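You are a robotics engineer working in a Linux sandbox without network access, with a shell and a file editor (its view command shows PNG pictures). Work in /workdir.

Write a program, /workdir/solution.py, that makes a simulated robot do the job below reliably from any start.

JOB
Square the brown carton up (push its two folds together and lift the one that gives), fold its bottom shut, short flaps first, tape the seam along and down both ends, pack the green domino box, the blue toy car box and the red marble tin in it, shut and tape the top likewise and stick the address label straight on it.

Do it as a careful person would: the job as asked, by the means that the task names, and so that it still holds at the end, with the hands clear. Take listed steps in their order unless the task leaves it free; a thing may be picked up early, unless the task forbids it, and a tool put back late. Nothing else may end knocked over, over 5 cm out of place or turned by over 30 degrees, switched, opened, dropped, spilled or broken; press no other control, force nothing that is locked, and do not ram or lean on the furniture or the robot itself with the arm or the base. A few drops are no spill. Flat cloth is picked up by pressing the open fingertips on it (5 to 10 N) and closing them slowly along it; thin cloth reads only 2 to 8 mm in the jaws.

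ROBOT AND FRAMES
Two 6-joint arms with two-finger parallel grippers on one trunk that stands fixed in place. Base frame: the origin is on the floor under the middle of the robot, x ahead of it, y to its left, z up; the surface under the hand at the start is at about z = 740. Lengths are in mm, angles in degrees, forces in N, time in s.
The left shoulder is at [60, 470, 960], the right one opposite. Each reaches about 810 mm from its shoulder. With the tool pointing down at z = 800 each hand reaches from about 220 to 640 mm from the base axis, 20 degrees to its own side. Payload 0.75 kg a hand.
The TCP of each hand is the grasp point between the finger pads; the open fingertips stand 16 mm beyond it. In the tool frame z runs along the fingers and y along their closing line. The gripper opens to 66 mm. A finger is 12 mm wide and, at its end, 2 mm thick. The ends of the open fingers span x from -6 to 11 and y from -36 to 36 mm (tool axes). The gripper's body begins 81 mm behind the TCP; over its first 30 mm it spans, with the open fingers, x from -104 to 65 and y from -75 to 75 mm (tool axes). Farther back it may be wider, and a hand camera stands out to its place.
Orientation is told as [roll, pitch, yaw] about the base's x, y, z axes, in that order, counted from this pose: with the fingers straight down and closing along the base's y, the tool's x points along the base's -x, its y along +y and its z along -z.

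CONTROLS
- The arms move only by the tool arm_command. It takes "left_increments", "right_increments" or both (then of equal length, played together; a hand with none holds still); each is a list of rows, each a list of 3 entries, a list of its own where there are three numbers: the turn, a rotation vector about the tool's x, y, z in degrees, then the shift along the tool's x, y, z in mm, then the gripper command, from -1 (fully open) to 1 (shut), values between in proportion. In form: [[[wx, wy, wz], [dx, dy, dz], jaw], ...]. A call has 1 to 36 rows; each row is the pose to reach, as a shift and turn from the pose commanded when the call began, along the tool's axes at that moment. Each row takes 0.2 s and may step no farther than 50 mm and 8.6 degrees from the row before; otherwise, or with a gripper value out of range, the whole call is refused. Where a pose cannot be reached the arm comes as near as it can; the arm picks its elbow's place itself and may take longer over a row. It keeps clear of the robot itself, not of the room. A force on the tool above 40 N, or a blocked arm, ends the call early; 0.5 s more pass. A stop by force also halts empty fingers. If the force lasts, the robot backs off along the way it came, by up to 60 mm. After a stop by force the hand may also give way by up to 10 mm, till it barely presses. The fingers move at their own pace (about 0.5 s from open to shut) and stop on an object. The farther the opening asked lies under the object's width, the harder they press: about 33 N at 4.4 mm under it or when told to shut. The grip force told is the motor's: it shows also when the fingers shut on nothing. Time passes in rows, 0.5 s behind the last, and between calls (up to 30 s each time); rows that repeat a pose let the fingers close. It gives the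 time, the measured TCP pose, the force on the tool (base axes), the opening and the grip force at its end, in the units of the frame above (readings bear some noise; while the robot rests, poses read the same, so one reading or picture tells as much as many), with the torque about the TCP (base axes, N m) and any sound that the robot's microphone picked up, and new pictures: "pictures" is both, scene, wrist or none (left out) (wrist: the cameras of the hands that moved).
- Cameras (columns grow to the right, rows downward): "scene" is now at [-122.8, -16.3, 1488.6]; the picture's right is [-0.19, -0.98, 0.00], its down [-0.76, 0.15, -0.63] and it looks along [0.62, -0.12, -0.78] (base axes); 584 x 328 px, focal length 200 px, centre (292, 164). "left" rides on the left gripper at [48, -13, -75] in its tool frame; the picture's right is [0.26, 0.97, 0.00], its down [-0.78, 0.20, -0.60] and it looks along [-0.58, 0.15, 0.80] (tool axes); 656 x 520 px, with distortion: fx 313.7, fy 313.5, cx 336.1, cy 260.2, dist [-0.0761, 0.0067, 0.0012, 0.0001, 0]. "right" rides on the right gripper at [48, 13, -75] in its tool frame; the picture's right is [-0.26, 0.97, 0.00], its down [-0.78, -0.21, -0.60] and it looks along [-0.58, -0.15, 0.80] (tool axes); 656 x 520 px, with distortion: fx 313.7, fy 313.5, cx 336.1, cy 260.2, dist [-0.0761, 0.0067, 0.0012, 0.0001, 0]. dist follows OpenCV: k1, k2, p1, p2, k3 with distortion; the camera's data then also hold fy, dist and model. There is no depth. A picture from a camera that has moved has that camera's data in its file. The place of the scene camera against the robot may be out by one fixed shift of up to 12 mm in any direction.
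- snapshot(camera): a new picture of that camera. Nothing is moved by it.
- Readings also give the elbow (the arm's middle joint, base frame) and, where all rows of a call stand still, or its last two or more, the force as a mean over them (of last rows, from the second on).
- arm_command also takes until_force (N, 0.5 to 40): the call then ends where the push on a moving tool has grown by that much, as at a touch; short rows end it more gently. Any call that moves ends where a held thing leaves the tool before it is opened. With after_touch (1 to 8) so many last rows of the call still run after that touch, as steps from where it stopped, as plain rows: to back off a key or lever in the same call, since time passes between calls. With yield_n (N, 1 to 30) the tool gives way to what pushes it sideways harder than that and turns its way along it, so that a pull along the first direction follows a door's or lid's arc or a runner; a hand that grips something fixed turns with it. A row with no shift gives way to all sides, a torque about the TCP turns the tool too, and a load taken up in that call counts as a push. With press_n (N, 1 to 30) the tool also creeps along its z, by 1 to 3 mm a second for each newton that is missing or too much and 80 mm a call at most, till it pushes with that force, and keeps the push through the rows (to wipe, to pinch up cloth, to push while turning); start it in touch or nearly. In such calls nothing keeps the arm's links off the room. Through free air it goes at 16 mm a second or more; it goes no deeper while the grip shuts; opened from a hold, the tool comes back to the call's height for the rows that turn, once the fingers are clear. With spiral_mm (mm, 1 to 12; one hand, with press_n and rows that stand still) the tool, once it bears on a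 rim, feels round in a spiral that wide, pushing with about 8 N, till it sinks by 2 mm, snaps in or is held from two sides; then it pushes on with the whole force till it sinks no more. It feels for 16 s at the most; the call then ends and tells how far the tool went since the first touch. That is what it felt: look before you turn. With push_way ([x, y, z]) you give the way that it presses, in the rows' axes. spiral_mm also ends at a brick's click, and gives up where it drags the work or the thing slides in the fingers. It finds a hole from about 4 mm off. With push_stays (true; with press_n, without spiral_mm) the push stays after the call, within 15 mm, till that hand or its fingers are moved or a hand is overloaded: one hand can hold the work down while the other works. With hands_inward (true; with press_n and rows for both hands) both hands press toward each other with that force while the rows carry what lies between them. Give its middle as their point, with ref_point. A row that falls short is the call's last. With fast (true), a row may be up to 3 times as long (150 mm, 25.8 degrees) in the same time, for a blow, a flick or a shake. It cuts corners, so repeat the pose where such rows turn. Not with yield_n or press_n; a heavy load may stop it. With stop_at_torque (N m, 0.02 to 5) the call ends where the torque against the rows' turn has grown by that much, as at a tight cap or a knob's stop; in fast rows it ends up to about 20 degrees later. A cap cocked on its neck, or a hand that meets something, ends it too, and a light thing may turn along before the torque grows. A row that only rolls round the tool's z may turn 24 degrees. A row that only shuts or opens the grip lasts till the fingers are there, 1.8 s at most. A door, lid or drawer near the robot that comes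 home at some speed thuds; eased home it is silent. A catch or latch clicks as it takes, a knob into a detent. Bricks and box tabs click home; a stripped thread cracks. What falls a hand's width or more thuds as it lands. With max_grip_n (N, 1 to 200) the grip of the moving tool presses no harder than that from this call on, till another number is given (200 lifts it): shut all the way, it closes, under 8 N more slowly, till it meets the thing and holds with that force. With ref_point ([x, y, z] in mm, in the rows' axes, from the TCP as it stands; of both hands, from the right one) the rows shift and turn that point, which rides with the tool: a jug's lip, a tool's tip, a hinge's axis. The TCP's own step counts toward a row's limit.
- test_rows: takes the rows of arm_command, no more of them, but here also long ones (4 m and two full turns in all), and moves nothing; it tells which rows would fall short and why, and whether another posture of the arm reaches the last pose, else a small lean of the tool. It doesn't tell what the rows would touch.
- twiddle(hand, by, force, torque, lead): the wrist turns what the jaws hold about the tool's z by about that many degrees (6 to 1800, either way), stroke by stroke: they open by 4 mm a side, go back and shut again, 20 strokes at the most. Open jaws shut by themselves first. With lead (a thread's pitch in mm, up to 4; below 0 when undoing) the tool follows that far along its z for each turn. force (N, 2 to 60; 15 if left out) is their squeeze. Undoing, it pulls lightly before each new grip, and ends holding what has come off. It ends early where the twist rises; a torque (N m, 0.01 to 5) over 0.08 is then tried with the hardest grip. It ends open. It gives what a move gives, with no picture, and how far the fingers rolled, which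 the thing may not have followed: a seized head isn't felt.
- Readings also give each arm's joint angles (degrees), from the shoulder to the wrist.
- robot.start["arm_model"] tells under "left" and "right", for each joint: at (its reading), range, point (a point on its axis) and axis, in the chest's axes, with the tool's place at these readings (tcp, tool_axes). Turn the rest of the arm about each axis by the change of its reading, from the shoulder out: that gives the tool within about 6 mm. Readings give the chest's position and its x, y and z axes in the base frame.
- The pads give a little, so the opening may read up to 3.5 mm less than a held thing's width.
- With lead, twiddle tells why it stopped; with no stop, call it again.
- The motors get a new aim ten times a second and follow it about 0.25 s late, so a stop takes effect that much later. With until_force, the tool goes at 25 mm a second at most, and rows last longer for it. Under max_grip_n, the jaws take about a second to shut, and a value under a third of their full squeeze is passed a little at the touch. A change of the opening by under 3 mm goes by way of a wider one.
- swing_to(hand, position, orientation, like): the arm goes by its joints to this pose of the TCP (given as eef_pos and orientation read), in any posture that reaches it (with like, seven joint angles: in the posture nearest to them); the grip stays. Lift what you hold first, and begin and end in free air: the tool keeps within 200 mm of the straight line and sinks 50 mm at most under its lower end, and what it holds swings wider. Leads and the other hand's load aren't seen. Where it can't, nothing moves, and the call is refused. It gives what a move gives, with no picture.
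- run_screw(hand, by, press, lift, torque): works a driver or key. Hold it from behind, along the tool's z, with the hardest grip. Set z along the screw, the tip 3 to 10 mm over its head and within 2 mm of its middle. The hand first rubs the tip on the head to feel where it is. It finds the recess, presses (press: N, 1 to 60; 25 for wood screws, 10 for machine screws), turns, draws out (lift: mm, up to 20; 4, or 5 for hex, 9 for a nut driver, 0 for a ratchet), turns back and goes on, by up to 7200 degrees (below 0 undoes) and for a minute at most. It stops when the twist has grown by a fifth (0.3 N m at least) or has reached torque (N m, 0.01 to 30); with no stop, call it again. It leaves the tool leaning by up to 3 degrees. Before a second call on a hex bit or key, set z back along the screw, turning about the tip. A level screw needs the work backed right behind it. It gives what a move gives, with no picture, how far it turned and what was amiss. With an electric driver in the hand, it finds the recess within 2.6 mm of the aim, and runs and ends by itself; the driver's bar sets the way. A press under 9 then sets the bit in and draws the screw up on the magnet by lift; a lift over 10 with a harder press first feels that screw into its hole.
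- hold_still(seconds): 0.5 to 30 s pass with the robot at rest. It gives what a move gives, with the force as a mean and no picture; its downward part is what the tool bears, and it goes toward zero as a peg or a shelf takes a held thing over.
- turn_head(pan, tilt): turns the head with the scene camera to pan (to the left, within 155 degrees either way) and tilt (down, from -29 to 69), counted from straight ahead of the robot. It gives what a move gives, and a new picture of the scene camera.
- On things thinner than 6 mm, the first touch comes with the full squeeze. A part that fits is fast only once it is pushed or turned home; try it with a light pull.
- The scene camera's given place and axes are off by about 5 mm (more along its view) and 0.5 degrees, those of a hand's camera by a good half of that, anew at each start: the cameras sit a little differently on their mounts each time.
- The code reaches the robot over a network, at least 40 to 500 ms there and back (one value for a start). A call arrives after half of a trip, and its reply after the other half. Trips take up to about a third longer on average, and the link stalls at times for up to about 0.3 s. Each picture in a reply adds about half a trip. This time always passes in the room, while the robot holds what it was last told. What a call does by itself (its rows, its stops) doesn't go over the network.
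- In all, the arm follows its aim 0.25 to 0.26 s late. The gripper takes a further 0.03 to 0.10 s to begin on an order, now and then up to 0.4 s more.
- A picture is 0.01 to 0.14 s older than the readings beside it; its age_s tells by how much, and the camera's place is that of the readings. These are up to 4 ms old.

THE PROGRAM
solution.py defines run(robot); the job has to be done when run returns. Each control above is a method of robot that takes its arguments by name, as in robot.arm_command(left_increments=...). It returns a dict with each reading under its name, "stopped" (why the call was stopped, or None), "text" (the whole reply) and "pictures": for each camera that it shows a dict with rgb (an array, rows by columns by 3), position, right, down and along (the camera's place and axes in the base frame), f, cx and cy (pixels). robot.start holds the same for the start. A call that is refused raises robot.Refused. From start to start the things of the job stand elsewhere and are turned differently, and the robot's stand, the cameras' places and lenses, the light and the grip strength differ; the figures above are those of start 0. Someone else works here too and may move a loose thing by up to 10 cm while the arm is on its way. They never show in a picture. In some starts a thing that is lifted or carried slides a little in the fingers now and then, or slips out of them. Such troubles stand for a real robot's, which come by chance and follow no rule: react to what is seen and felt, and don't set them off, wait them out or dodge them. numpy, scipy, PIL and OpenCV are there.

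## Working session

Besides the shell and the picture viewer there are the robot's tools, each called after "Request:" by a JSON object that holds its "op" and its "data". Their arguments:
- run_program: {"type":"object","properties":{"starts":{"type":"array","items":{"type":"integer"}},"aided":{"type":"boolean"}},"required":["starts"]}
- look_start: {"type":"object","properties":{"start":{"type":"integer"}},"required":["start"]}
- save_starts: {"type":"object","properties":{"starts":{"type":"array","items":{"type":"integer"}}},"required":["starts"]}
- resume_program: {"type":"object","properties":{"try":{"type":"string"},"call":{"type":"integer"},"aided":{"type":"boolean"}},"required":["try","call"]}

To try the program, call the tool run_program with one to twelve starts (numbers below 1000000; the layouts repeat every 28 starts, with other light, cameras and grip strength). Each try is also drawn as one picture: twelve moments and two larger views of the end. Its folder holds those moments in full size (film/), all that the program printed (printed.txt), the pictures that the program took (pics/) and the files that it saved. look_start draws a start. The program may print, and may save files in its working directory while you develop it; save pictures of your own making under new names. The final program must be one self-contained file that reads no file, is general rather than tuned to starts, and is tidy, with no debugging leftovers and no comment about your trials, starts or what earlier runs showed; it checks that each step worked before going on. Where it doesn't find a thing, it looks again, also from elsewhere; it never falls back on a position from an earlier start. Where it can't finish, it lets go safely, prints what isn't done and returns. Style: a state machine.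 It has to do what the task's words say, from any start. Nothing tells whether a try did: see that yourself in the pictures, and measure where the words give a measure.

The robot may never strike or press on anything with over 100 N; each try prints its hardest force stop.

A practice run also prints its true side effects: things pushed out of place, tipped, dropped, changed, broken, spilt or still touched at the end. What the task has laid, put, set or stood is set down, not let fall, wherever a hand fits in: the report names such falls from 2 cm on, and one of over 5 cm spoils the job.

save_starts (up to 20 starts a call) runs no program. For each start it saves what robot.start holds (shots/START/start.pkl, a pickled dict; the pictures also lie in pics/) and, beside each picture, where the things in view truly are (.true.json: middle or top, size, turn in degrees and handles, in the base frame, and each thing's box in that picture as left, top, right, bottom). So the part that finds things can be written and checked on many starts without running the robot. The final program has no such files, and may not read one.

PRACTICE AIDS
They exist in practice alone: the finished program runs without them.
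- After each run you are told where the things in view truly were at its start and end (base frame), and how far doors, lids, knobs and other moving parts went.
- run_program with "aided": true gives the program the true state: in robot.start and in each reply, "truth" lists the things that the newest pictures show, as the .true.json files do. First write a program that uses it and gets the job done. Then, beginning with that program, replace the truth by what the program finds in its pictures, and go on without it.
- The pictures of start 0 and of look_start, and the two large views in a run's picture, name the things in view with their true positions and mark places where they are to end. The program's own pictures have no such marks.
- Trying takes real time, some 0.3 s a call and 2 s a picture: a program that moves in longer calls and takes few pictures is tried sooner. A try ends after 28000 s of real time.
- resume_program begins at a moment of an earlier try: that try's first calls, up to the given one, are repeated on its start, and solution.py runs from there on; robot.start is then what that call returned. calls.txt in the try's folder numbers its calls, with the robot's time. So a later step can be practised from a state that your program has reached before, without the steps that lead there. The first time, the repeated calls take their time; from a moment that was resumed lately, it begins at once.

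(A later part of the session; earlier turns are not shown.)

View /workdir/view/a.png

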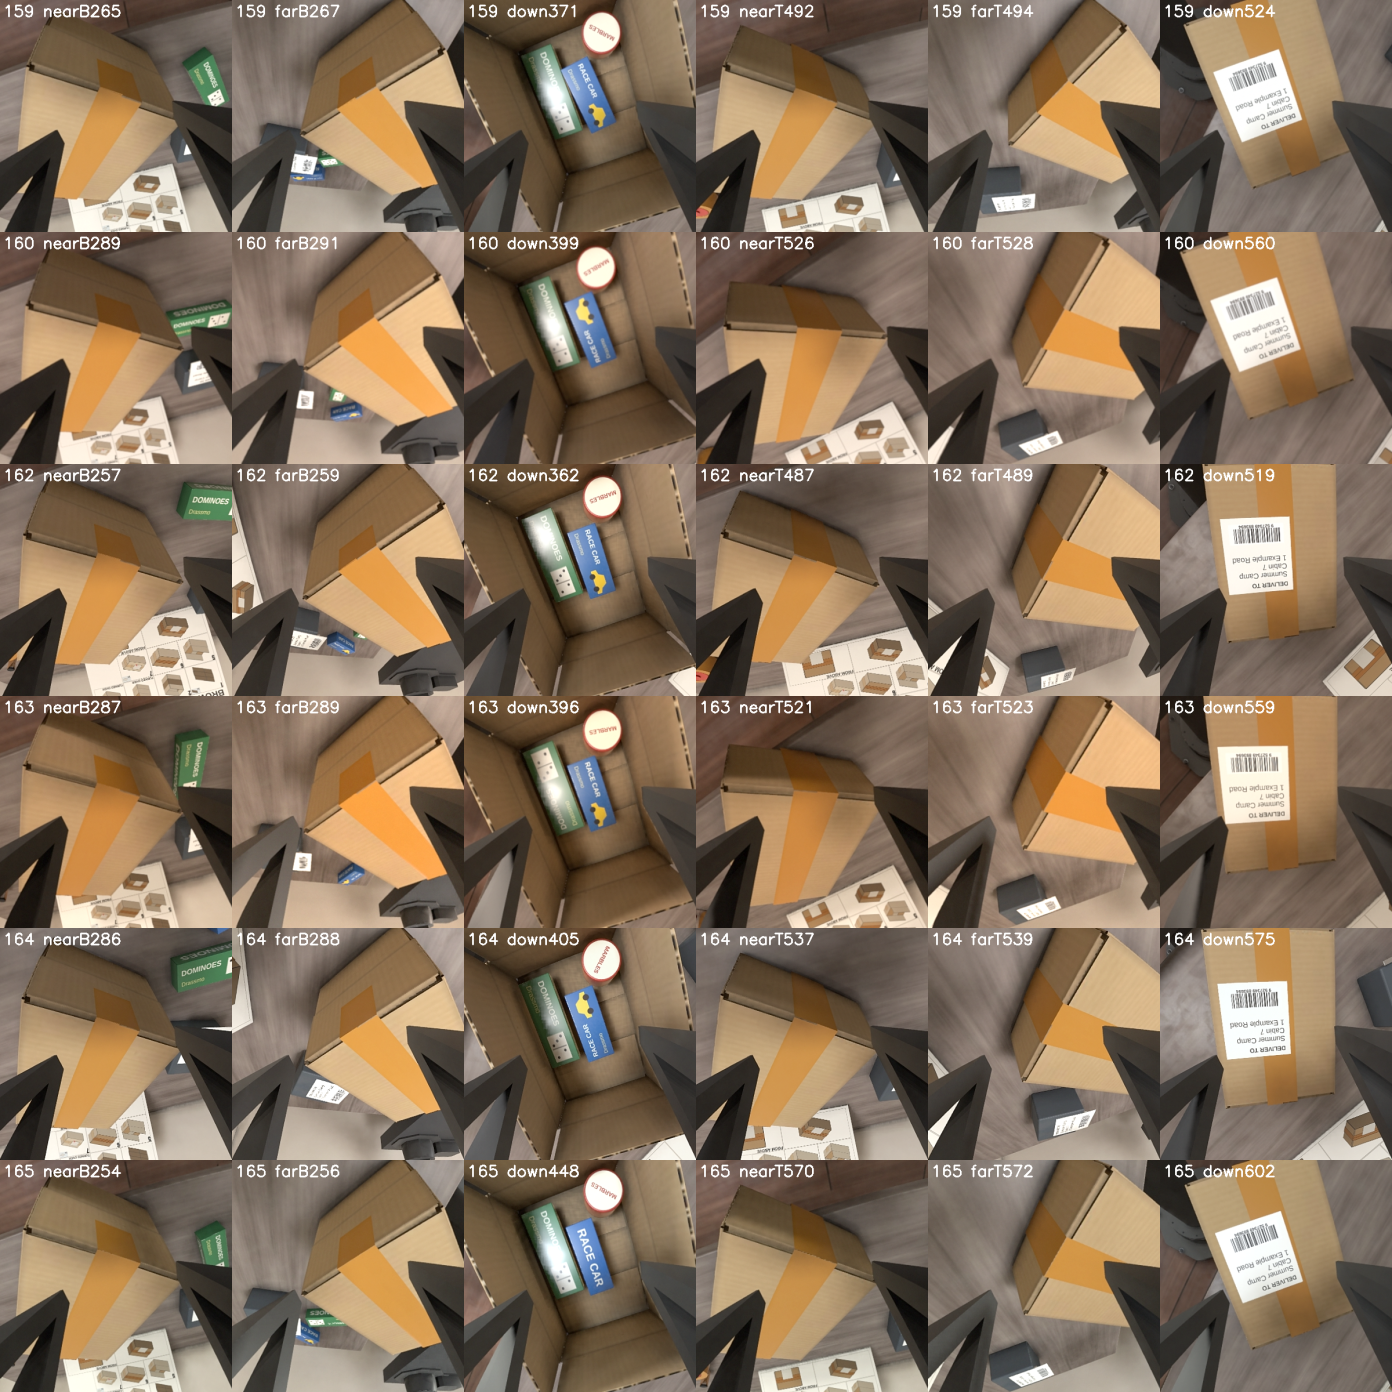

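```bash
cd /workdir && python3 tools/fv.py 103 166 167 170 173 174 && ls runs/103_start161/pics | tail -60 && tail -50 runs/103_start161/calls.txt | cut -c1-200
```

```text
576_left.json
576_left.png
577_right.json
577_right.png
578_scene.json
578_scene.png
580_right.json
580_right.png
583_scene.json
583_scene.png
585_right.json
585_right.png
588_right.json
588_right.png
591_right.json
591_right.png
594_scene.json
594_scene.png
596_right.json
596_right.png
601_right.json
601_right.png
604_right.json
604_right.png
607_scene.json
607_scene.png
609_right.json
609_right.png
612_right.json
612_right.png
615_right.json
615_right.png
618_scene.json
618_scene.png
620_right.json
620_right.png
623_right.json
623_right.png
626_right.json
626_right.png
629_scene.json
629_scene.png
631_right.json
631_right.png
636_right.json
636_right.png
639_right.json
639_right.png
642_scene.json
642_scene.png
644_right.json
644_right.png
647_right.json
647_right.png
653_left.json
653_left.png
654_right.json
654_right.png
655_scene.json
655_scene.png
574 1092.0 s arm_command
575 1092.2 s snapshot
576 1094.7 s arm_command
577 1096.0 s arm_command
578 1096.2 s snapshot
579 1098.2 s arm_command
580 1099.9 s arm_command
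581 1100.1 s snapshot
582 1101.8 s arm_command
583 1104.1 s arm_command
584 1104.3 s snapshot
585 1107.1 s arm_command
586 1107.3 s snapshot
587 1109.8 s arm_command
588 1111.1 s arm_command
589 1111.3 s snapshot
590 1113.2 s arm_command
591 1114.9 s arm_command
592 1115.1 s snapshot
593 1116.8 s arm_command
594 1118.9 s arm_command
595 1119.1 s snapshot
596 1121.7 s arm_command
597 1121.8 s snapshot
598 1124.4 s arm_command
599 1125.7 s arm_command
600 1127.2 s arm_command
601 1128.7 s arm_command
602 1128.9 s snapshot
603 1130.8 s arm_command
604 1132.7 s arm_command
605 1133.0 s snapshot
606 1134.7 s arm_command
607 1136.8 s arm_command
608 1137.0 s snapshot
609 1139.5 s arm_command
610 1139.7 s snapshot
611 1143.1 s arm_command
612 1144.4 s arm_command
613 1144.6 s snapshot
614 1146.5 s arm_command
615 1148.0 s arm_command
616 1151.1 s arm_command
617 1153.6 s arm_command
618 1157.0 s arm_command
619 1157.2 s snapshot
620 1157.5 s snapshot
621 1157.8 s snapshot
622 1161.6 s arm_command
623 1164.1 s arm_command
```

View /workdir/view/a.png

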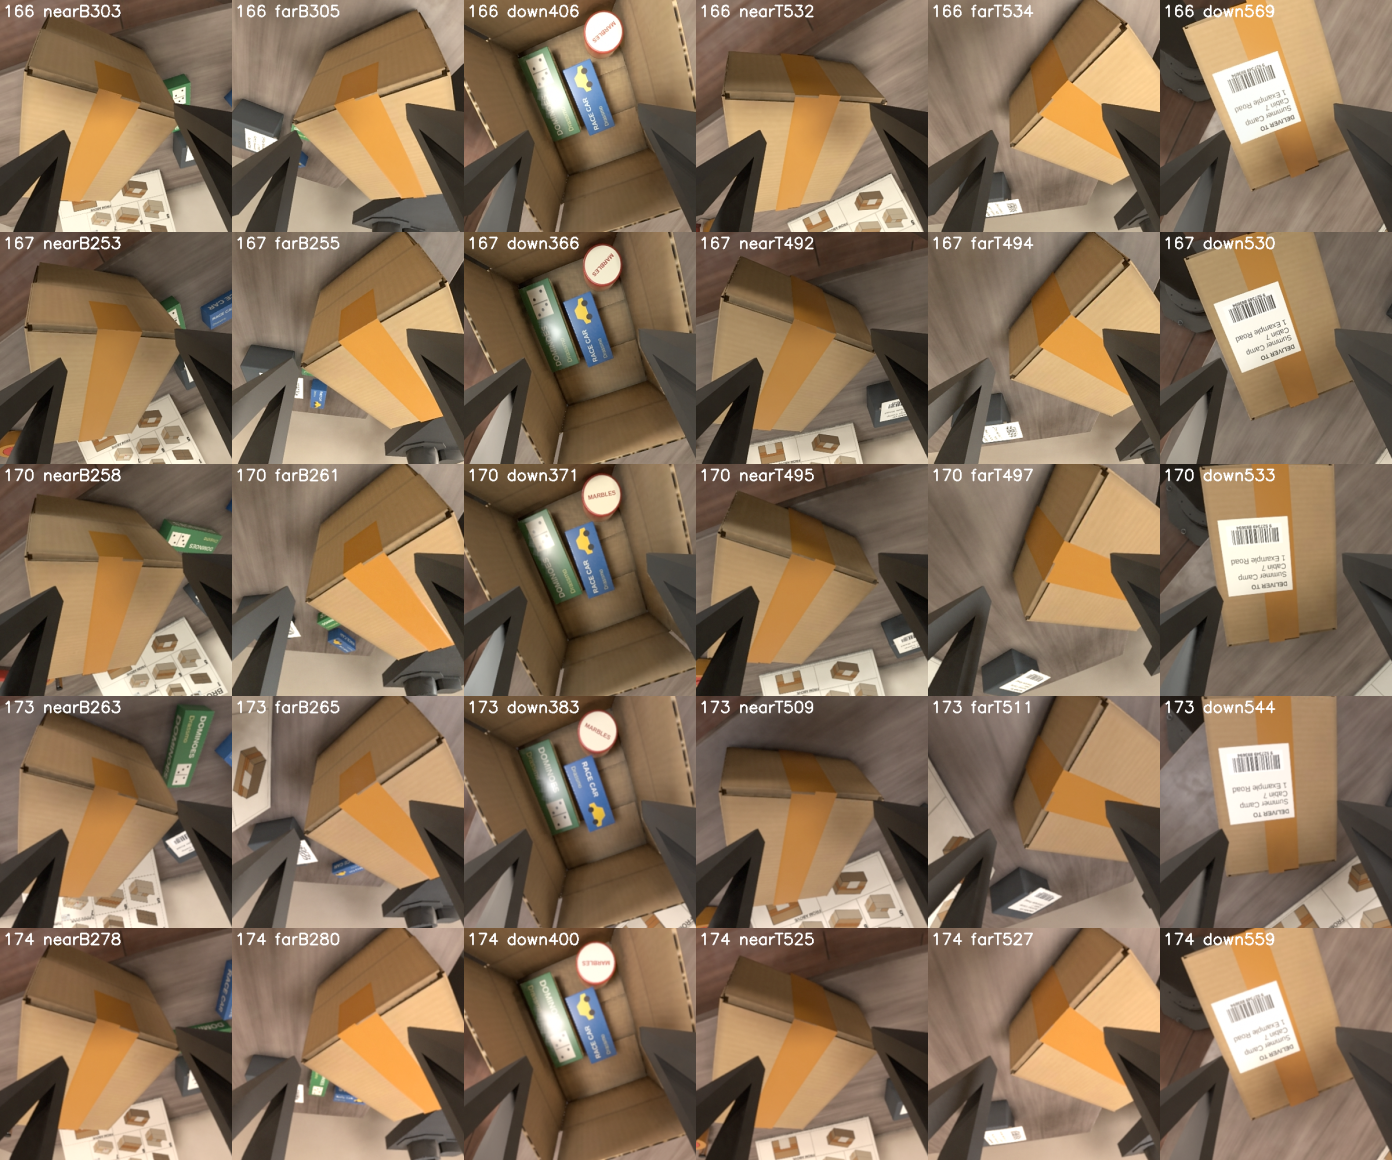

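```bash
cd /workdir && wc -l src/*.py && cat src/g_bench.py
```

```text
   234 src/a_geo.py
   108 src/b_route.py
   315 src/c_rig.py
   109 src/d_cam.py
   154 src/e_calib.py
   239 src/f_things.py
   266 src/g_bench.py
   750 src/h_job.py
    39 src/y_run.py
  2214 total

# ---------------------------------------------------------------- looking, picking up and putting down

PARK = V(0, 0, 90, 0, 85, 0)
NO_PUSH = np.zeros(3)
TABLE_LEFT = 415        # the table reaches at least this far to the left


def slant(lean, x, y):
    """The direction that leans from straight down toward (x, y)."""
    return V(x * sind(lean), y * sind(lean), -cosd(lean))


def hand(frame, tips, pointing, x):
    """The tool pose with the fingertips at a point of a frame, and the tool's z and x along its directions."""
    return frame @ Pose(tips, axes(pointing, x=V(*x))).shifted(0, 0, -16)


def place(x, y, yaw):
    return Pose((x, y, TABLE), Rz(yaw))


class Bench(Rig):
    """The robot with its skills for any loose thing."""

    def __init__(self, robot):
        super().__init__(robot)
        self.edge = NEAREST_EDGE        # how far ahead the table begins
        self.taken_at = None            # joint angles at which the thing in the hand was picked up

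    @property
    def free_arms(self):
        return [arm for arm in self.arms if not arm.push.any()]

    def park(self, *arms):
        for arm in arms or self.free_arms:
            self.travel(arm, PARK, jaw=None if arm.held else OPEN)

    def view(self, arm, target, offset):
        self.point_camera(arm, target, offset)
        return self.picture(arm)

    def point_camera(self, arm, target, offset):
        """Bring a hand camera to about that offset from the target, with the target clear of the fingers."""
        obstacles = self.obstacles(arm)
        home = unit(SHOULDER[arm.side] + V(150, 0, 250) - target - offset)
        for eye in target + offset + np.outer((0, 35, 70, 110, 160), home):
            options = []
            for spin in range(0, 360, 15):
                camera = Pose(eye, axes(target - eye, x=V(0, 1, 0.01)) @ Rz(spin) @ Rx(-18))
                options += [q for q in postures(arm.side, camera @ arm.mount.inv())[:1] if slack(q) > 6 and q[4] > 18]
            options.sort(key=lambda q: joint_length(q, V(*q[:3], 0, 70, 0)) + 0.5 * joint_length(q, arm.q_goal))
            for q in options:
                if clearance(arm, q, obstacles) > 30:
                    return self.travel(arm, q, jaw=None if arm.held else OPEN)
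        raise Trouble("the %s camera cannot get a view" % arm.side)

    def in_the_way(self, thing):
        """Parts of other things that could be taken for this one."""
        alike = set(thing.colours + ["orange"] * ("brown" in thing.colours))
        return [part for other in self.things if other.pose and other is not thing and alike & set(other.colours)
                for part in other.parts()]

    def confirm(self, thing, cameras, spread, **options):
        """Fit the thing to pictures. If they do not bear that out, it is left as it was."""
        return self.confirm_best(thing, cameras, [(thing.angles, spread)], **options)

    def confirm_best(self, thing, cameras, guesses, seen=0.3, coarsest=16):
        """The same from several guesses, each of them angles and a spread."""
        before, results = thing.pose, [(0.6, thing.pose, thing.angles)]
        for angles, spread in guesses:
            thing.pose, thing.angles = before, angles
            match = fit(thing, cameras, spread, self.in_the_way(thing), coarsest)
            results.append((match.quality * (match.seen >= seen), thing.pose, thing.angles))
        _, thing.pose, thing.angles = max(results, key=lambda result: result[0])
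        return thing.pose is not before

    def spot(self, thing, camera):
        """Search one picture for the thing. If it is not there, it is left as it was."""
        before, results = thing.pose, [(0.6, thing.pose, thing.lie)]
        for lie in thing.lies if thing.has_fallen else thing.lies[:1]:
            thing.lie = lie
            match = search(thing, camera, self.in_the_way(thing))
            results.append((match.quality * (match.seen >= 0.45), thing.pose, lie))
        _, thing.pose, thing.lie = max(results, key=lambda result: result[0])
        return thing.pose is not before

    def find(self, thing, scene=None):
        """Search the whole table: from the head, and then from both hands at several places."""
        if scene is None:
            self.park()
        if self.spot(thing, scene or self.picture()):
            return
        for arm, x, y in ((self.left, 450, 230), (self.right, 450, -400), (self.left, 450, -30),
                          (self.right, 600, -150), (self.left, 300, 200), (self.right, 300, -300)):
            if arm in self.free_arms:
                if self.spot(thing, self.view(arm, V(x, y, TABLE), V(-60, 60 * SIDE[arm.side], 430))):
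                    return
                self.park(arm)
        raise Trouble("the %s is not to be found" % thing.name)

    def locate(self, thing, arm):
        """Measure a small thing's pose from close by, and those of its neighbours."""
        if not thing.pose:
            self.find(thing)
        for offset in (V(-60, 20, 240), V(-40, 90, 260), V(-130, -30, 280)):
            camera = self.view(arm, thing.middle, offset * V(1, SIDE[arm.side], 1))
            if thing.has_fallen and thing.lies[1:]:
                self.spot(thing, camera)
            if self.confirm(thing, [camera], on_table(20, 15), seen=0.6):
                for other in self.standing(thing):
                    if not len(other.angles) and norm(other.middle - thing.middle) < 200:
                        self.confirm(other, [camera], on_table(12, 8), seen=0.7)
                return
            self.find(thing)
        raise Trouble("the %s is not clear to see" % thing.name)

    def has_moved(self, thing, camera, by):
        """Whether a new picture shows that the thing is not where it was measured."""
        before, spread, others = thing.pose, on_table(by, 0.6 * by, *0 * thing.angles), self.in_the_way(thing)
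        unmoved, match = (fit(thing, [camera], spread, others, coarsest) for coarsest in (0, 16))
        shift = np.linalg.norm(thing.pose.at(thing.points) - before.at(thing.points), axis=1).max()
        if shift < by or match.quality < max(0.6, unmoved.quality + 0.05):
            thing.pose = before
        return match.seen > 0.15 and (thing.pose is not before or max(match.quality, unmoved.quality) < 0.45)

    def room(self, stages, solids):
        """The least clearance over poses of the hands; far below zero if one is out of reach."""
        least = 1e3
        for arm in stages[0]:
            try:
                q = self.posture_for(arm, [stage[arm] for stage in stages])
            except OutOfReach:
                return -1e3
            for stage in stages:
                q = nearest_posture(arm.side, stage[arm], q)
                least = min(least, clearance(arm, q, solids), 1.5 * abs(q[4]), 5 * slack(q), 35 * arm.reserve(q))
        return least

    def roomiest(self, options, stages_of, thing, enough=15.0, table=False):
        """The first option whose poses at a thing have room enough, or else the first with about the most."""
        rooms, solids = [], Solids(self.surroundings(thing, table=table))
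        for option in options:
            rooms.append((self.room(stages_of(option), solids), option))
            if rooms[-1][0] >= enough:
                return option
        best = max(room for room, _ in rooms)
        return next(option for room, option in rooms if room > best - 2)

    def pick_up(self, arm, thing, grasps, opening, weight, skews=()):
        """Take a thing by the best of some grasps, which are tool poses in its frame.

        Where room is short the hand may come askew to a narrow handle, which the closing fingers then turn.
        A thing that allows of no skews is drawn out first.
        """
        def tool(grasp, skew):
            return thing.pose @ grasp.turned(skew * UP, grasp.p)

        options, lie = [(grasp, skew) for skew in (0, *skews) for grasp in grasps], thing.lie
        for attempt in range(6):
            self.locate(thing, arm)
            if thing.lie.roll != lie.roll:
                raise Trouble("the %s lies on another side" % thing.name)
            grasp, skew = self.roomiest(options, lambda option: [{arm: tool(*option)}], thing, enough=12)
            neighbours = Solids(self.surroundings(thing, table=False))
            if not skews and self.room([{arm: tool(grasp, 0)}], neighbours) < 8 - 2 * attempt:
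                self.draw_out(arm, thing, grasps)
                continue
            q = self.posture_for(arm, [tool(grasp, skew)])
            self.travel(arm, raised(arm.side, q, 70))
            self.glide(arm, [raised(arm.side, q, thing.points[:, 2].max() + 16 - grasp.at(0, 0, 16)[2])], step=15)
            self.settle(arm, within=1.5)
            if not self.has_moved(thing, self.picture(arm), 6):
                self.glide(arm, [q], step=6, jaws={arm: [jaw_for(opening)]})
                self.settle(arm, within=2)
                if arm.blocked:
                    options.append(options.pop(options.index((grasp, skew))))
                else:
                    self.grip({arm: SHUT})
                    if abs(arm.gap - lie.width) < 5:
                        break
                    self.grip({arm: jaw_for(opening)})
            self.rise(arm, 70)
        else:
            raise Trouble("the %s could not be picked up" % thing.name)
        off = tool(grasp, skew).local(arm.pose.p) * V(1, 0, 1)
        arm.held, arm.hold, self.taken_at = thing, grasp.shifted(*off).inv(), arm.q
        self.rise(arm, 20, step=5, push={arm: weight * UP})
        solids = Solids(self.surroundings(table=False))
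        ways = [[raised(arm.side, arm.q_goal, rise, aside) for rise in (4, 20, 35, 50)]
                for aside in sorted(product((0, -14, 14, -28, 28), repeat=2), key=norm)]
        self.glide(arm, max(ways, key=lambda way: min(12, *(clearance(arm, q, solids) for q in way))))

    def free_slides(self, thing):
        """Shifts over the table, the shortest first, that bring a thing too close neither to another nor to an edge."""
        points = thing.pose.at(lattice(*np.linspace(thing.points.min(0), thing.points.max(0), 6).T))
        off_table = [lattice((0, self.edge), (-900, 900), (0, 900)), lattice((0, 900), (TABLE_LEFT, 900), (0, 900))]
        parts = [Solids([part]) for part in self.surroundings(thing, table=False) + off_table]
        margins = [min(part.distance(points).min() - 1, 10) for part in parts]
        for shift in sorted(lattice(range(-120, 121, 15), range(-180, 181, 15), (0,)), key=norm):
            swept = np.linspace(points, points + shift, 5).reshape(-1, 3)
            if all(part.distance(swept).min() > margin for part, margin in zip(parts, margins)):
                yield shift

    def draw_out(self, arm, thing, grasps):
        """Slide a thing, with the fingertips pressed on its top, to where the hand has room for one of these grasps."""
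        options = ((shift, thing.pose @ grasp) for shift in self.free_slides(thing) for grasp in grasps)
        shift, _ = self.roomiest(options, lambda option: [{arm: option[1] + option[0]}], thing, enough=22)
        top = Pose(thing.pose.at(0, 0, thing.points[:, 2].max()))
        touches = [hand(top, (0, 0, 0), slant(lean, cosd(way), sind(way)), (cosd(yaw), sind(yaw), 0))
                   for lean in (10, 25) for way in range(0, 360, 90) for yaw in range(0, 360, 45)]
        touch = self.roomiest(touches, lambda touch: [{arm: touch + by} for by in (60 * UP, 0, shift)], thing)
        self.travel(arm, touch + 60 * UP, touch, touch + shift, jaw=SHUT)
        self.move({arm: touch + 14 * UP}, step=12)
        self.drag(arm, touch, shift)
        self.move({arm: arm.goal + 60 * UP}, step=10, push={arm: NO_PUSH})
        thing.pose += shift

    def drag(self, arm, touch, shift):
        """From just above, press the fingertips on a thing and slide it."""
        self.settle(arm, within=1.5)
        self.move({arm: touch}, step=5)
        self.bear_down(arm, 8)
        self.move({arm: arm.goal + shift * (1 + 5 / max(norm(shift), 5))}, step=6, hold=2)

    def rise(self, arm, by, step=15, **options):
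        self.glide(arm, [raised(arm.side, arm.q_goal, by)], step=step, **options)

    def check_hold(self, arm, *viewers):
        """See whether the thing has slid or turned in the fingers, and allow for that."""
        thing = arm.held
        if arm.has_lost:
            raise Trouble("the %s has slipped out of the hand" % thing.name)
        if self.confirm(thing, [self.picture(viewer) for viewer in viewers], V(0, 10, 0, 10, 0, 6)):
            arm.hold = arm.pose.inv() @ thing.pose

    def let_go(self, arm):
        thing, arm.held = arm.held, None
        thing.pose = place(*thing.pose.p[:2], thing.pose.yaw)
        self.grip({arm: jaw_for(arm.gap + 12)})

    def set_down(self, arm, q):
        self.travel(arm, raised(arm.side, q, 70))
        self.rise(arm, -56)
        self.settle(arm)
        self.rise(arm, -15, step=3, push={arm: NO_PUSH})
        self.let_go(arm)

    def put_back(self, arm):
        self.set_down(arm, self.taken_at)
        self.rise(arm, 80)

    def back_off(self):
        """Stop pushing, put down what is held, and get the hands clear."""
        for arm in self.arms:
            if arm.has_lost:
                arm.held.pose, arm.held.has_fallen, arm.held = None, True, None
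            if clearance(arm, arm.q, self.obstacles(arm)) < 25:
                if not arm.held and arm.gap < 30:
                    self.grip({arm: jaw_for(min(arm.gap + 20, 36))})
                away = arm.goal.shifted(0, 0, -25)
                self.move({arm: [within_reach(arm.side, away + z * UP) for z in (5, 60)]}, step=10, push={arm: NO_PUSH})
        for arm in self.arms:
            if arm.held:
                self.put_back(arm)
        self.park()
```

```bash
cd /workdir && cat src/f_things.py src/d_cam.py && cat tools/b3.py
```

```text
# ---------------------------------------------------------------- the things, and finding them in pictures

LENGTH, WIDTH, HEIGHT = 240.0, 170.0, 101.0             # of the carton's walls
CARD, FLAP = 3.5, 86.0                                  # the thickness of its card, and the depth of its flaps
END, FLANK = LENGTH / 2 + CARD, WIDTH / 2 + CARD        # from its middle to the outside of its walls
FLAT = 2.0                                              # the angle between its walls as it comes
BOTTOM_UP, UPRIGHT = 187.0, 103.0                       # height of the long flaps' creases, in the two ways it stands
ROLLER, ROLLER_RADIUS = V(143, -49, 29), 11.5           # in the tape gun's frame
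GUN_WEIGHT = 3.5
DOMINO_BOX, CAR_BOX = (140, 50, 36), (110, 45, 40)
LABEL, LABEL_ASIDE = (92.0, 100.0), 33.0                # it goes beside the seam, as the instruction card shows
TAPE_TAIL = 45.0                                        # how far the roller goes down a wall


def box(length, width, low, high):
    return lattice((-length / 2, length / 2), (-width / 2, width / 2), (low, high))


def drum(x, y, radius, low, high):
    return np.array([(x + radius * cosd(a), y + radius * sind(a), z) for a in range(0, 360, 15) for z in (low, high)])


def cuboid(length, width, height):
    return [box(length, width, 0, height)]


def tin():
    return [drum(0, 0, 27.5, 0, 52)]


def label():
    """The label as it sticks out of its feeder."""
    return [box(*LABEL, 75, 75.2)]


def lying_carton(angle):
    """The open tube on its long wall, from flat (0) to square (90). The frame is under that wall's middle."""
    rise = V(WIDTH * cosd(angle), 0, WIDTH * sind(angle) - 2.5 * cosd(angle))
    near, far = V(-LENGTH / 2, 0, CARD), V(LENGTH / 2, 0, CARD)
    folds = [near, far, far + rise, near + rise]
    parts = []
    for a, b, inset in zip(folds, folds[1:] + folds[:1], (3, 5, 3, 5)):
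        wall = Pose((a + b) / 2, axes(np.cross(b - a, (0, -1, 0)), x=b - a))
        parts += [wall.at(box(norm(b - a), HEIGHT, 0, CARD)),
                  wall.at(box(norm(b - a) - 2 * inset, HEIGHT + 2 * FLAP, 0, CARD))]
    return parts


def standing_carton(crease, skew, near, far, right, left):
    """The carton on end, with the angles of its upper flaps. The frame is under its middle, x from near to far."""
    shear = np.array([[1, sind(skew), 0], [0, cosd(skew), 0], [0, 0, 1]])
    parts = [box(2 * END, 2 * FLANK, 0, crease - 3)]
    for yaw, out, span, height, angle in ((180, END, WIDTH, crease - 4, near), (0, END, WIDTH, crease - 4, far),
                                          (-90, FLANK, LENGTH, crease, right), (90, FLANK, LENGTH, crease, left)):
        hinge = Pose((0, 0, 0), Rz(yaw)) @ Pose((out - CARD / 2, 0, height), Ry(-angle))
        parts.append(hinge.at(box(CARD, span - 2, -2, FLAP)))
    return [part @ shear.T for part in parts]


def tape_gun():
    """Handle, roll, the tape on its way to the roller, and the roller, with the gun lying on its side."""
    return [lattice((-152, -25), (-27, -7), (14, 44)), drum(38.5, 9.5, 53, 4, 56),
            np.vstack([lattice((80,), (40, 42), (5, 53)), lattice((130, 132), (-53,), (5, 53))]),
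            drum(*ROLLER[:2], ROLLER_RADIUS, 5, 53)]


# A way for a thing to lie: what it then reads in the fingers, its roll about its length, the pose of its shape,
# and a colourless part that then hides others.
Lie = namedtuple("Lie", "width roll frame cover", defaults=(0, 0, ORIGIN, None))


def gun_on_edge(roll, pitch):
    frame = Pose((0, 0, 0), Ry(pitch) @ Rx(roll))
    return Lie(44, roll, frame - frame.at(np.vstack(tape_gun()))[:, 2].min() * UP)


SIDE_PLATE = V((-39, -33, 0), (-39, 22, 0), (62, 22, 0), (151, -47, 0), (143, -59, 0))
GUN_LIES = (Lie(22), Lie(22, -180, Pose((0, 0, 58), Rx(-180)), SIDE_PLATE), gun_on_edge(90, -7),
            *(gun_on_edge(-90, pitch) for pitch in range(-20, 47, 11)))
DOMINO_LIES = Lie(49), Lie(35, 90, Pose((0, 18, 25), Rx(90)))


class Thing:
    """Something with a pose and perhaps angles. Its shape is a list of convex parts in its own frame.

    It keeps the first of its lies till it has fallen. unseen are points of it that do not show in its colours,
    and yaws are the ways it may be turned.
    """

    def __init__(self, name, shape, colours, print_colours=(), angles=(), lies=(Lie(),), unseen=(),
                 yaws=range(0, 360, 15)):
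        self.name, self.shape, self.colours, self.print_colours = name, shape, colours, print_colours
        self.lies, self.unseen, self.yaws = lies, np.reshape(unseen, (-1, 3)), yaws
        self.pose, self.angles, self.lie, self.has_fallen = None, V(*angles), lies[0], False

    @property
    def points(self):
        return self.lie.frame.at(np.vstack(self.shape(*self.angles)))

    @property
    def bulk(self):
        return np.vstack([self.points, self.lie.frame.at(self.unseen)])

    @property
    def middle(self):
        return self.pose.at((self.points.min(0) + self.points.max(0)) / 2)

    def parts(self):
        return [(self.pose @ self.lie.frame).at(part) for part in self.shape(*self.angles)]

    def changed(self, change):
        return self.pose @ Pose(change[3:6], turn(change[:3])), self.angles + change[6:]

    def outline(self, camera, change=None):
        """The mask that its colours would cover in a picture."""
        pose, angles = (self.pose, self.angles) if change is None else self.changed(change)
        frame, cover = pose @ self.lie.frame, self.lie.cover
        mask = camera.silhouette([frame.at(part) for part in self.shape(*angles)])
        return mask if cover is None else mask * (1 - camera.silhouette([frame.at(cover)]))

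    def room_taken(self):
        """Convex parts for the arms to avoid. A hollow thing counts as filled."""
        parts = self.shape(*self.angles)
        parts = [self.points] if len(self.angles) else parts + [self.unseen] * (len(self.unseen) > 0)
        return [(self.pose @ self.lie.frame).at(part) for part in parts]

    def evidence(self, camera, others):
        """Where the picture has the thing's colours, and how much each pixel counts."""
        colours = camera.colours
        counts = camera.clear * colours["lit"] * (1 - cv2.dilate(camera.silhouette(others), np.ones((7, 7), np.uint8)))
        found = np.maximum.reduce([colours[name] for name in self.colours])
        found = cv2.morphologyEx(found, cv2.MORPH_CLOSE, np.ones((5, 5), np.uint8))
        for name in self.print_colours:
            counts = counts * (1 - cv2.dilate(colours[name], np.ones((3, 3), np.uint8)))
        if self.print_colours and not len(self.angles):
            sure = (found * camera.clear > 0.7).astype(np.uint8)
            for contour in cv2.findContours(sure, cv2.RETR_EXTERNAL, cv2.CHAIN_APPROX_SIMPLE)[0]:
                cv2.fillConvexPoly(found, cv2.convexHull(contour), 1)
        return found, counts


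Match = namedtuple("Match", "quality seen")


def on_table(shift, spin, *angles):
    """How far each unknown of a fit may be from its guess, for a thing that stands on a level."""
    return V(0, 0, spin, shift, shift, 0, *angles)


def fit(thing, cameras, spread, others=(), coarsest=16):
    """Move the thing till its outline matches the pictures; others are parts to blank out.

    Gives how well the outline matches (1 is perfect), and how much of it shows.
    """
    points = thing.pose.at(thing.points)
    radius = np.linalg.norm(points - points.mean(0), axis=1).max()
    lever = np.concatenate([np.full(3, 57.3 / radius), np.ones(3), np.full(len(thing.angles), 0.6)])
    windows = []
    for camera in cameras:
        scale = camera.f / norm(points.mean(0) - camera.pose.p)
        left, top, wide, high = cv2.boundingRect(thing.outline(camera))
        pad = int(scale * (20 + 4 * coarsest))
        crop = np.s_[max(top - pad, 0):top + high + pad, max(left - pad, 0):left + wide + pad]
        if min(wide, high) > 2:
            windows.append((camera, crop, scale, *(layer[crop] for layer in thing.evidence(camera, others))))
    if not windows:
        return Match(0.0, 0.0)

    def misfit(change, cell):
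        result = []
        for camera, crop, scale, found, counts in windows:
            residual = (thing.outline(camera, change)[crop] - found) * counts
            size = np.maximum(np.round(V(*found.shape[::-1]) / (cell * scale)), 2).astype(int)
            coarse = cv2.GaussianBlur(cv2.resize(residual, tuple(size), interpolation=cv2.INTER_AREA), None, 0.8)
            result.append(coarse.ravel() * np.sqrt(0.15 * cell**3 * min(scale, 1) ** 2))
        return np.concatenate(result)

    change = np.zeros(len(spread))
    for cell in [c for c in (32, 16, 8, 4, 2) if c <= coarsest]:
        free = np.flatnonzero(spread > (np.arange(len(spread)) >= 6) * (cell > 4) * cell * 0.45)
        prior = np.diag(spread[free] ** -2.0)
        for _ in range(6):
            probes = np.diag(lever * max(cell / 2, 1.5))[free]
            slope = np.array([(misfit(change + p, cell) - misfit(change - p, cell)) / (2 * p.sum()) for p in probes])
            normal = slope @ slope.T + prior
            step = -np.linalg.solve(normal, slope @ misfit(change, cell) + prior @ change[free])
            size = np.abs(step / lever[free]).max() / cell
            change[free] += step / max(size / 1.5, 1)
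            if size < 0.15:
                break
    thing.pose, thing.angles = thing.changed(change)
    tally = np.zeros((2, 3))
    for camera, crop, scale, found, counts in windows:
        mask = thing.outline(camera)[crop]
        for side, region in enumerate((mask, 1 - mask)):
            depth = cv2.distanceTransform(region, cv2.DIST_L2, 3)
            band = (depth > 1 + scale) & (depth < 3 + 6 * scale)
            tally[side] += (found * counts)[band].sum(), counts[band].sum(), band.sum()
    inside, outside = tally[:, 0] / np.maximum(tally[:, 1], 30)
    return Match(inside - outside, tally[0, 1] / max(tally[0, 2], 1))


def search(thing, camera, others=(), level=TABLE):
    """Look for the thing anywhere on the table in one picture, and leave it at the best place."""
    found, counts = thing.evidence(camera, others)
    top = level + thing.points[:, 2].max()
    table = camera.silhouette([lattice((215, 740), (-640, 500), (TABLE, top))])
    gain = ((2 * found - 1) * counts).astype(np.float32)
    likely = ((found * counts > 0.4) * table).astype(np.uint8)
    blobs = cv2.morphologyEx(likely, cv2.MORPH_CLOSE, np.ones((5, 5), np.uint8))
    _, _, stats, centres = cv2.connectedComponentsWithStats(blobs)
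    middle = thing.points.mean(0)

    def placed(pixel, yaw):
        return Pose(camera.on_level(pixel, level + middle[2]) - Rz(yaw) @ middle, Rz(yaw))

    def best_near(pixel, yaw):
        """Slide the outline over the picture, to where it covers the most."""
        thing.pose = placed(pixel, yaw)
        mask = thing.outline(camera).astype(np.float32)
        left, upper, wide, high = cv2.boundingRect(mask.astype(np.uint8))
        if min(wide, high) < 2:
            return 0.0, thing.pose
        reach = max(wide, high) // 3
        around = np.pad(gain, reach)[upper:upper + high + 2 * reach, left:left + wide + 2 * reach]
        covered = cv2.matchTemplate(around, mask[upper:upper + high, left:left + wide], cv2.TM_CCORR)
        _, worth, _, best = cv2.minMaxLoc(covered)
        return worth, placed(pixel + best - reach, yaw)

    results = [(0.0, Match(0.0, 0.0), thing.pose)]
    for blob in np.argsort(-stats[1:, cv2.CC_STAT_AREA])[:6] + 1:
        guesses = [best_near(centres[blob], yaw) for yaw in thing.yaws]
        worth, thing.pose = max(guesses, key=lambda guess: guess[0])
        if worth > 0.2 * thing.outline(camera).sum():
            match = fit(thing, [camera], on_table(40, 30, *0 * thing.angles), others)
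            results.append((match.quality * np.sqrt(match.seen), match, thing.pose))
    _, match, thing.pose = max(results, key=lambda result: result[0])
    return match

# ---------------------------------------------------------------- cameras and colours


NEAREST_EDGE = 225      # the robot's stand hides the table nearer than this


def mount_of(data):
    """The pose (x right, y down, z along) that the robot tells for a picture."""
    return Pose(data["position"], axes(data["along"], x=data["right"]))


def ramp(values, low, high):
    return np.clip((values - low) / (high - low), 0, 1)


class Camera:
    """A picture, freed of lens distortion, with the pose that it was taken from."""

    def __init__(self, data, pose, hands=(), table_colour=None):
        rgb = np.asarray(data["rgb"], np.uint8)
        zoom = 2 if data["f"] < 250 else 1
        self.pose, self.hands, self.table_colour = pose, hands, table_colour
        self.size = (rgb.shape[1] * zoom, rgb.shape[0] * zoom)
        self.f, self.centre = data["f"] * zoom * 0.96, V(data["cx"], data["cy"]) * zoom
        lens = np.array([[data["f"], 0, data["cx"]], [0, data.get("fy", data["f"]), data["cy"]], [0, 0, 1]])
        ideal = np.array([[self.f, 0, self.centre[0]], [0, self.f, self.centre[1]], [0, 0, 1]])
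        distortion = V(*data.get("dist", np.zeros(5)))
        maps = cv2.initUndistortRectifyMap(lens, distortion, None, ideal, self.size, cv2.CV_32FC1)
        self.rgb = cv2.remap(rgb, *maps, cv2.INTER_CUBIC, borderMode=cv2.BORDER_REPLICATE)

    def project(self, points):
        local = self.pose.local(points)
        return self.centre + self.f * local[..., :2] / np.maximum(local[..., 2:], 1.0)

    def on_level(self, pixel, z):
        ray = self.pose.R @ np.append((pixel - self.centre) / self.f, 1)
        return self.pose.p + ray * (z - self.pose.p[2]) / min(ray[2], -1e-3)

    def silhouette(self, parts, near=12.0):
        """The mask that convex parts, each given by its corner points, cover in the picture."""
        mask = np.zeros(self.size[::-1], np.uint8)
        for points in parts:
            local = self.pose.local(points)
            ahead, behind = local[local[:, 2] >= near], local[local[:, 2] < near][:, None]
            cuts = ahead + (behind - ahead) * (ahead[:, 2:] - near) / (ahead[:, 2:] - behind[:, :, 2:])
            local = np.vstack([ahead, cuts.reshape(-1, 3)])
            if len(local):
                pixels = np.clip(self.centre + self.f * local[:, :2] / local[:, 2:], -2e4, 2e4)
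                cv2.fillConvexPoly(mask, cv2.convexHull(np.round(16 * pixels).astype(np.int32)), 1, cv2.LINE_8, 4)
        return mask

    @cached_property
    def clear(self):
        """Where the robot is not in the way."""
        return 1 - cv2.dilate(self.silhouette(self.hands), np.ones((7, 7), np.uint8))

    def pixels_at(self, points):
        """Rows and columns of those points that the picture shows."""
        pixels = np.round(self.project(points)).astype(int)
        columns, rows = pixels[((pixels >= 0) & (pixels < self.size)).all(1)].T
        return rows[self.clear[rows, columns] > 0], columns[self.clear[rows, columns] > 0]

    @cached_property
    def colours(self):
        """How surely each pixel has each of the job's colours, from 0 to 1, judged against the table's."""
        smooth = cv2.GaussianBlur(self.rgb.astype(np.float32), None, 0.8)
        r, g, b = np.moveaxis(np.log(smooth + 3) - self.table_colour, 2, 0)
        warm, cool, light = r - g, b - g, np.maximum(np.maximum(r, g), b)
        lit = ramp(light, -1.35, -0.95)
        brownish = ramp(cool, -0.09, -0.19) * ramp(warm, -0.12, -0.02) * ramp(warm + 0.6 * cool, 0.09, 0.02) * lit
        return {"lit": lit, "brown": brownish,
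                "table": ramp(np.hypot(warm, cool), 0.14, 0.1) * ramp(np.abs(g), 0.7, 0.5),
                "orange": brownish * ramp(warm - cool, 0.5, 0.7) * ramp(warm, 0.12, 0.2),
                "red": ramp(warm + 0.4 * cool, 0.3, 0.55) * lit,
                "green": ramp(warm + cool, -0.2, -0.45) * ramp(cool, 0.15, 0.05) * ramp(warm, -0.15, -0.25) * lit,
                "blue": ramp(cool - warm, 0.45, 0.7) * ramp(cool, 0.15, 0.28) * lit,
                "yellow": ramp(cool, -0.3, -0.6) * ramp(warm + 0.15 * cool, 0.08, 0) * ramp(light, 0, 0.3),
                "white": ramp(light - 2.5 * np.maximum(warm, -0.14), 0.55, 0.85)
                * ramp(np.hypot(warm + 0.1, cool), 0.24, 0.17)}

    def share(self, colour, points):
        """How much of a colour the picture shows at these points, and how many of them it shows."""
        seen = self.pixels_at(points)
        return float(self.colours[colour][seen].sum() / max(len(seen[0]), 1)), len(seen[0]) / len(points)

    def warmth(self, points):
        """How much more red than blue the picture has at these points; not a number if it hardly shows them."""
        red, _, blue = self.rgb[self.pixels_at(points)].T + 3.0
        return np.median(np.log(red / blue)) if len(red) > len(points) / 3 else np.nan


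def table_colour(cameras):
    """The colour that these pictures show the bare table in, as logarithms."""
    points = lattice(np.linspace(300, 700, 40), np.linspace(-560, 420, 60), (TABLE,))
    logs = np.log(np.vstack([camera.rgb[camera.pixels_at(points)] for camera in cameras]) + 3.0)
    tints = logs[:, [0, 2]] - logs[:, 1:2]
    middle = V(0.15, -0.12)
    for radius in (0.15, 0.1, 0.07, 0.05, 0.05):
        near = np.linalg.norm(tints - middle, axis=1) < radius
        middle = np.median(tints[near], axis=0) if near.any() else middle
    return (np.median(logs[near if near.any() else ~near, 1]) + V(middle[0], 0, middle[1])).astype(np.float32)


def table_edge(camera):
    """How far ahead the table begins, or comes out from under the robot's stand."""
    rows = [lattice((x,), range(-500, 300, 5), (TABLE,)) for x in range(400, NEAREST_EDGE - 1, -5)]
    shares = V(*(camera.share("table", row)[0] + camera.share("brown", row)[0] for row in rows))
    return rows[np.cumsum(shares - 0.62).argmax()][0, 0]
import warnings; warnings.simplefilter('ignore')
import glob, json, os, sys, time
exec(compile(''.join(open(f).read() for f in sorted(glob.glob('/workdir/src/[a-y]_*.py')))+open('/workdir/dev/hx.py').read().replace('\nfit = ','\n#').replace('def fit(thing','def fit_logged(thing'),'all','exec'))
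from PIL import Image
def save(im,name='a'): Image.fromarray(np.clip(im,0,255).astype(np.uint8)).save(f'/workdir/view/{name}.png')
def start(s): return pickle.load(open(f'/workdir/shots/{s}/start.pkl','rb'))
def outline(im,mask,col=(0,255,255)):
    cv2.drawContours(im,cv2.findContours(mask.astype(np.uint8),cv2.RETR_LIST,cv2.CHAIN_APPROX_NONE)[0],-1,col,1); return im
def sheet(ims,cols,sc=1,name='a'):
    ims=[cv2.resize(np.asarray(i,np.uint8),None,fx=sc,fy=sc,interpolation=cv2.INTER_AREA) for i in ims]; h=max(i.shape[0] for i in ims); w=max(i.shape[1] for i in ims)
    W=np.zeros((h*((len(ims)+cols-1)//cols),w*cols,3),np.uint8)
    for k,i in enumerate(ims): W[k//cols*h:k//cols*h+i.shape[0],k%cols*w:k%cols*w+i.shape[1]]=i
    save(W,name)
def classes(c):
    C=c.colours; im=np.zeros(c.rgb.shape)+70*C['lit'][...,None]
    for k,col in (('brown',(200,160,90)),('orange',(255,110,0)),('red',(255,0,60)),('green',(0,220,0)),('blue',(0,80,255)),('yellow',(255,255,0)),('white',(255,255,255))): im+=(V(*col)-im)*C[k][...,None]
    return (im*(.3+.7*c.clear[...,None])).astype(np.uint8)
def seg(im,cam,a,b,col=(0,255,255),S=1):
    P=np.linspace(a,b,12); P=P[cam.pose.local(P)[:,2]>20]
    if len(P)>1: cv2.polylines(im,[np.round(((cam.project(P)+.5)*S-.5)*16).astype(np.int32)],False,col,1,cv2.LINE_AA,4)
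def gam(im,g=.7): return (255*(im/255.)**g).astype(np.uint8)
def rundir(r): return '/workdir/runs/'+r.replace('/','_start') if '/' in r else glob.glob('/workdir/runs/%s*'%r)[0]
class Run:
    def __init__(s,r):
        s.d=rundir(r); s.__dict__.update(pickle.load(open(s.d+'/dev.pk','rb'))); s.T={t['n']:t for t in s.trace}; s.use()
        s.files=dict(zip(sorted(s.pics),sorted(f for f in glob.glob(s.d+'/pics/*.png') if '/000_' not in f)))
    def use(s): BASE.update({k:Pose(*v) for k,v in s.base.items()})
    def cam(s,n):
        m=s.pics[n]; d=json.load(open(s.files[n][:-3]+'json')); assert m['name'] in s.files[n],(n,s.files[n]); d['rgb']=np.array(Image.open(s.files[n]).convert('RGB'))
        c=Camera(d,Pose(m['p'],m['R']),m['hands'],m['table']); c.n=n; return c
    def state(s,n): return loads(s.hist[n])
def show(R,a,b,frame=None,sides=('left','right'),pt=(0,0,16)):
    """tips (read | goal) in the carton's frame as believed at call a"""
    F=frame or Pose(*R.T[a]['things']['carton'][:2])
    for n in range(a,b+1):
        t=R.T[n]; out='%d %3.0f %-22s'%(n,t['t'],t['where'][t['where'].index(':')+1:][:22])
        for s in sides:
            A=t['arms'][s]; f=lambda v:' '.join('%4.0f'%x for x in v)
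            p=F.local(forward(s,A['q']).at(*pt)); out+=' |%s d%s F%s g%2.0f'%(f(p),f(p-F.local(forward(s,A['goal']).at(*pt))),f(F.R.T@A['force']),A['gap'])
        print(out)
def tru(R,n,F=None):
    SEEN.clear(); SEEN.update({t['name']:t for t in R.T[n]['truth'] or []}); return carton_truth()
def showt(R,a,b,frame=None,sides=('left','right'),pt=(0,0,16)):
    F=frame or Pose(*R.T[a]['things']['carton'][:2])
    for n in range(a,b+1):
        t=R.T[n]; out='%d %s'%(n,t['where'][t['where'].index(':')+1:][:11])
        for s in sides:
            A=t['arms'][s]; f=lambda v:' '.join('%.0f'%x for x in np.round(v)+0.)
            p=F.local(forward(s,A['q']).at(*pt)); out+=' |%s d %s F %s'%(f(p),f(p-F.local(forward(s,A['goal']).at(*pt))),f(F.R.T@A['force']))+(' g%.0f'%A['gap'] if .6<A['gap']<64 else '')
        print(out,'|',re.sub(r' rw=\d+| bw=\d+|\.0(?= )| yaw|tilt ','',re.sub(' +',' ',tru(R,n))))
def fitview(R,n,k=0,which='after'):
    f=[f for f in R.fits if f['n']==n][k]; t=loads(f[which]); out=[]
    for p in f['pics']:
        c=R.cam(p); im=outline(gam(c.rgb),c.silhouette(t.parts())); cv2.putText(im,str(p),(5,30),0,1,(255,0,0),2); out.append(im[30:550,250:906] if im.shape[1]>700 else im)
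    return out
def showroll(R,a,b):
    S=R.state(a); F=S['job']['carton'].pose; hold=S['job']['right'].hold; top=S['job']['crease']+1.75
    for n in range(a+1,b+1):
        t=R.T[n]; A=t['arms']['right']; f=lambda v:' '.join('%.0f'%x for x in np.round(v)+0.)
        G=F.inv()@forward('right',A['q'])@hold; p=G.at(ROLLER); g=(F.inv()@forward('right',A['goal'])@hold).at(ROLLER)
        T={x['name']:x for x in t['truth'] or []}; tg=T.get('red tape gun'); c=T.get('brown carton')
        print(n,t['where'][t['where'].index(':')+1:][:9],f(p-V(0,0,top)),'d',f(p-g),'F',f(F.R.T@A['force']),'pitch %.0f'%np.degrees(np.arctan2(-G.R[2,0],G.R[0,0])),'g%.1f'%A['gap'],*(['gun err',f(F.local(tg['centre'])-G.at(0,0,29))] if tg else []),*(['c',f(F.local(c['centre'])),c['yaw']] if c else []),*t['extra'])
def gun_axes(t):
    """true axes of the gun from its centre, handle, yaw and tilt"""
    from scipy.optimize import least_squares
    def f(v,R0):
        R=turn(v)@R0; return np.r_[(R@V(-93,-19,0)-(V(*t['handles'][0])-t['centre']))/3, wrap(heading(R[:,0])-t['yaw'])*np.hypot(*R[:2,0]), np.degrees(np.arccos(R[2,2]))-t['tilt']]
    return lambda R0: turn(least_squares(f,np.zeros(3),args=(R0,)).x)@R0
def showgun(R,a,b):
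    S=R.state(a); F=S['job']['carton'].pose; hold=S['job']['right'].hold
    for n in range(a+1,b+1):
        t=R.T[n]; A=t['arms']['right']; T={x['name']:x for x in t['truth'] or []}; tg=T.get('red tape gun')
        if not tg: continue
        G=forward('right',A['q'])@hold; Gg=forward('right',A['goal'])@hold; Rt=gun_axes(tg)(G.R)
        ax=lambda M:'%5.1f %5.1f'%(wrap(heading(M[:,2])+90,180),np.degrees(np.arcsin(M[2,2])))
        w=[wrap(heading(x['axis'])+90,180) for k,x in T.items() if 'left' in k and 'flap' in k]
        print(n,t['where'][t['where'].index(':')+1:][:9],'roller normal/tilt: goal',ax(Gg.R),'read',ax(G.R),'true',ax(Rt),'in hand',turn_of(G.R.T@Rt).round(1),'wall',np.round(w[:1],1),*t['extra'])
def true_carton(R,n):
    """true frame of the standing carton (x near to far) at call n"""
    T={x['name']:x for x in R.T[n]['truth'] or []}; c=T.get('brown carton')
    if not c: return None
    b=R.T[n]['things']['carton']; by=Pose(*b[:2]).yaw; yaw=by+wrap(c['yaw']-by,180); F=Pose(V(*c['centre'][:2],740),Rz(yaw))
    return F.shifted(0,86.75,0)
def inhand(R):
    """true pose of the gun against the nominal hold, at each call while it is held"""
    out=[]; hold=None
    for n,t in R.T.items():
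        A=t['arms']['right']; T={x['name']:x for x in t['truth'] or []}; tg=T.get('red tape gun')
        if A['held']!='tape gun': hold=None; continue
        P=forward('right',A['q'])
        if hold is None: hold=P.inv()@Pose(*t['things']['tape gun'][:2]); out.append('\n')
        if not tg: continue
        G=P@hold; Rt=gun_axes(tg)(G.R); Gt=Pose(V(*tg['centre'])-Rt@V(0,0,29),Rt)
        out.append((n,t['where'].split()[0][:5],turn_of(G.R.T@Rt).round().astype(int),Gt.local(P.p).round().astype(int),G.local(Gt.at(ROLLER))-ROLLER,A['gap']))
    return out
def trueroll(R,a,b=None):
    """true roller place and pitch in the true carton frame"""
    S=R.state(a); hold=S['job']['right'].hold; top=S['job']['crease']+1.75; b=b or min(k for k in list(R.hist)+[max(R.T)] if k>a); F=S['job']['carton'].pose
    for n in range(a+1,b+1):
        t=R.T[n]; A=t['arms']['right']; f=lambda v:' '.join('%.0f'%x for x in np.round(v)+0.); T={x['name']:x for x in t['truth'] or []}; tg=T.get('red tape gun')
        if A['held']!='tape gun' or not tg: continue
        c=T.get('brown carton inside'); B=Pose(*t['things']['carton'][:2])
        if c: F=Pose(V(*c['top'][:2],740),Rz(B.yaw+wrap(c['yaw']-B.yaw,180)))
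        G=Pose(*t['things']['tape gun'][:2]); Rt=gun_axes(tg)(G.R); Gt=F.inv()@Pose(V(*tg['centre'])-Rt@V(0,0,29),Rt)
        hold=forward('right',A['q']).inv()@G; Gg=B.inv()@forward('right',A['goal'])@hold; Gr=B.inv()@G; pit=lambda G:np.degrees(np.arctan2(-G.R[2,0],G.R[0,0]))
        print(n,t['where'][t['where'].index(':')+1:][:9],'goal',f(Gg.at(ROLLER)-V(0,0,top)),'%.0f'%pit(Gg),'| read',f(Gr.at(ROLLER)-V(0,0,top)),'| true',f(Gt.at(ROLLER)-V(0,0,top)),'%.0f'%pit(Gt),'ax %.0f %.0f'%(np.degrees(Gt.R[0,2]),np.degrees(Gt.R[2,2])),'| F',f(F.R.T@A['force']),'g%.1f'%A['gap'],*[e.replace('heard: ','') for e in t['extra']])
Packing.__new__.__defaults__=(0,0,0)
def unfolded(R,n1,n2,px=.5):
    """near wall, top and far wall side by side, from the two pictures of check_tape"""
    F=Pose(*R.T[n1]['things']['carton'][:2]); top=[R.state(k)['job']['crease'] for k in sorted(R.hist) if k<=n1][-1]+1.75
    s,y=np.meshgrid(np.arange(-END-80,END+80,px),np.arange(45,-45,-px)); P=np.stack([np.clip(s,-END,END),y,top-np.maximum(abs(s)-END,0)],-1); out=0
    for n,m in ((n1,s<0),(n2,s>=0)):
        c=R.cam(n); uv=c.project(F.at(P.reshape(-1,3))).reshape(*s.shape,2).astype(np.float32); out=out+cv2.remap(gam(c.rgb,.9),uv[...,0],uv[...,1],cv2.INTER_LINEAR)*m[...,None]
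    out=out.astype(np.uint8)
    for v in [e*(END+d) for e in (-1,1) for d in (0,20,40,60)]: x=int((v+END+80)/px); cv2.line(out,(x,0),(x,14),(0,0,255),1)
    return out
def tapes(r):
    R=Run(r); ns=[n for n,p in R.pics.items() if 'check_tape' in p['where']]
    return [cv2.putText(unfolded(R,a,b),'%s %d'%(r,a),(330,20),0,.6,(0,0,0),2) for a,b in zip(ns[::2],ns[1::2])]
```

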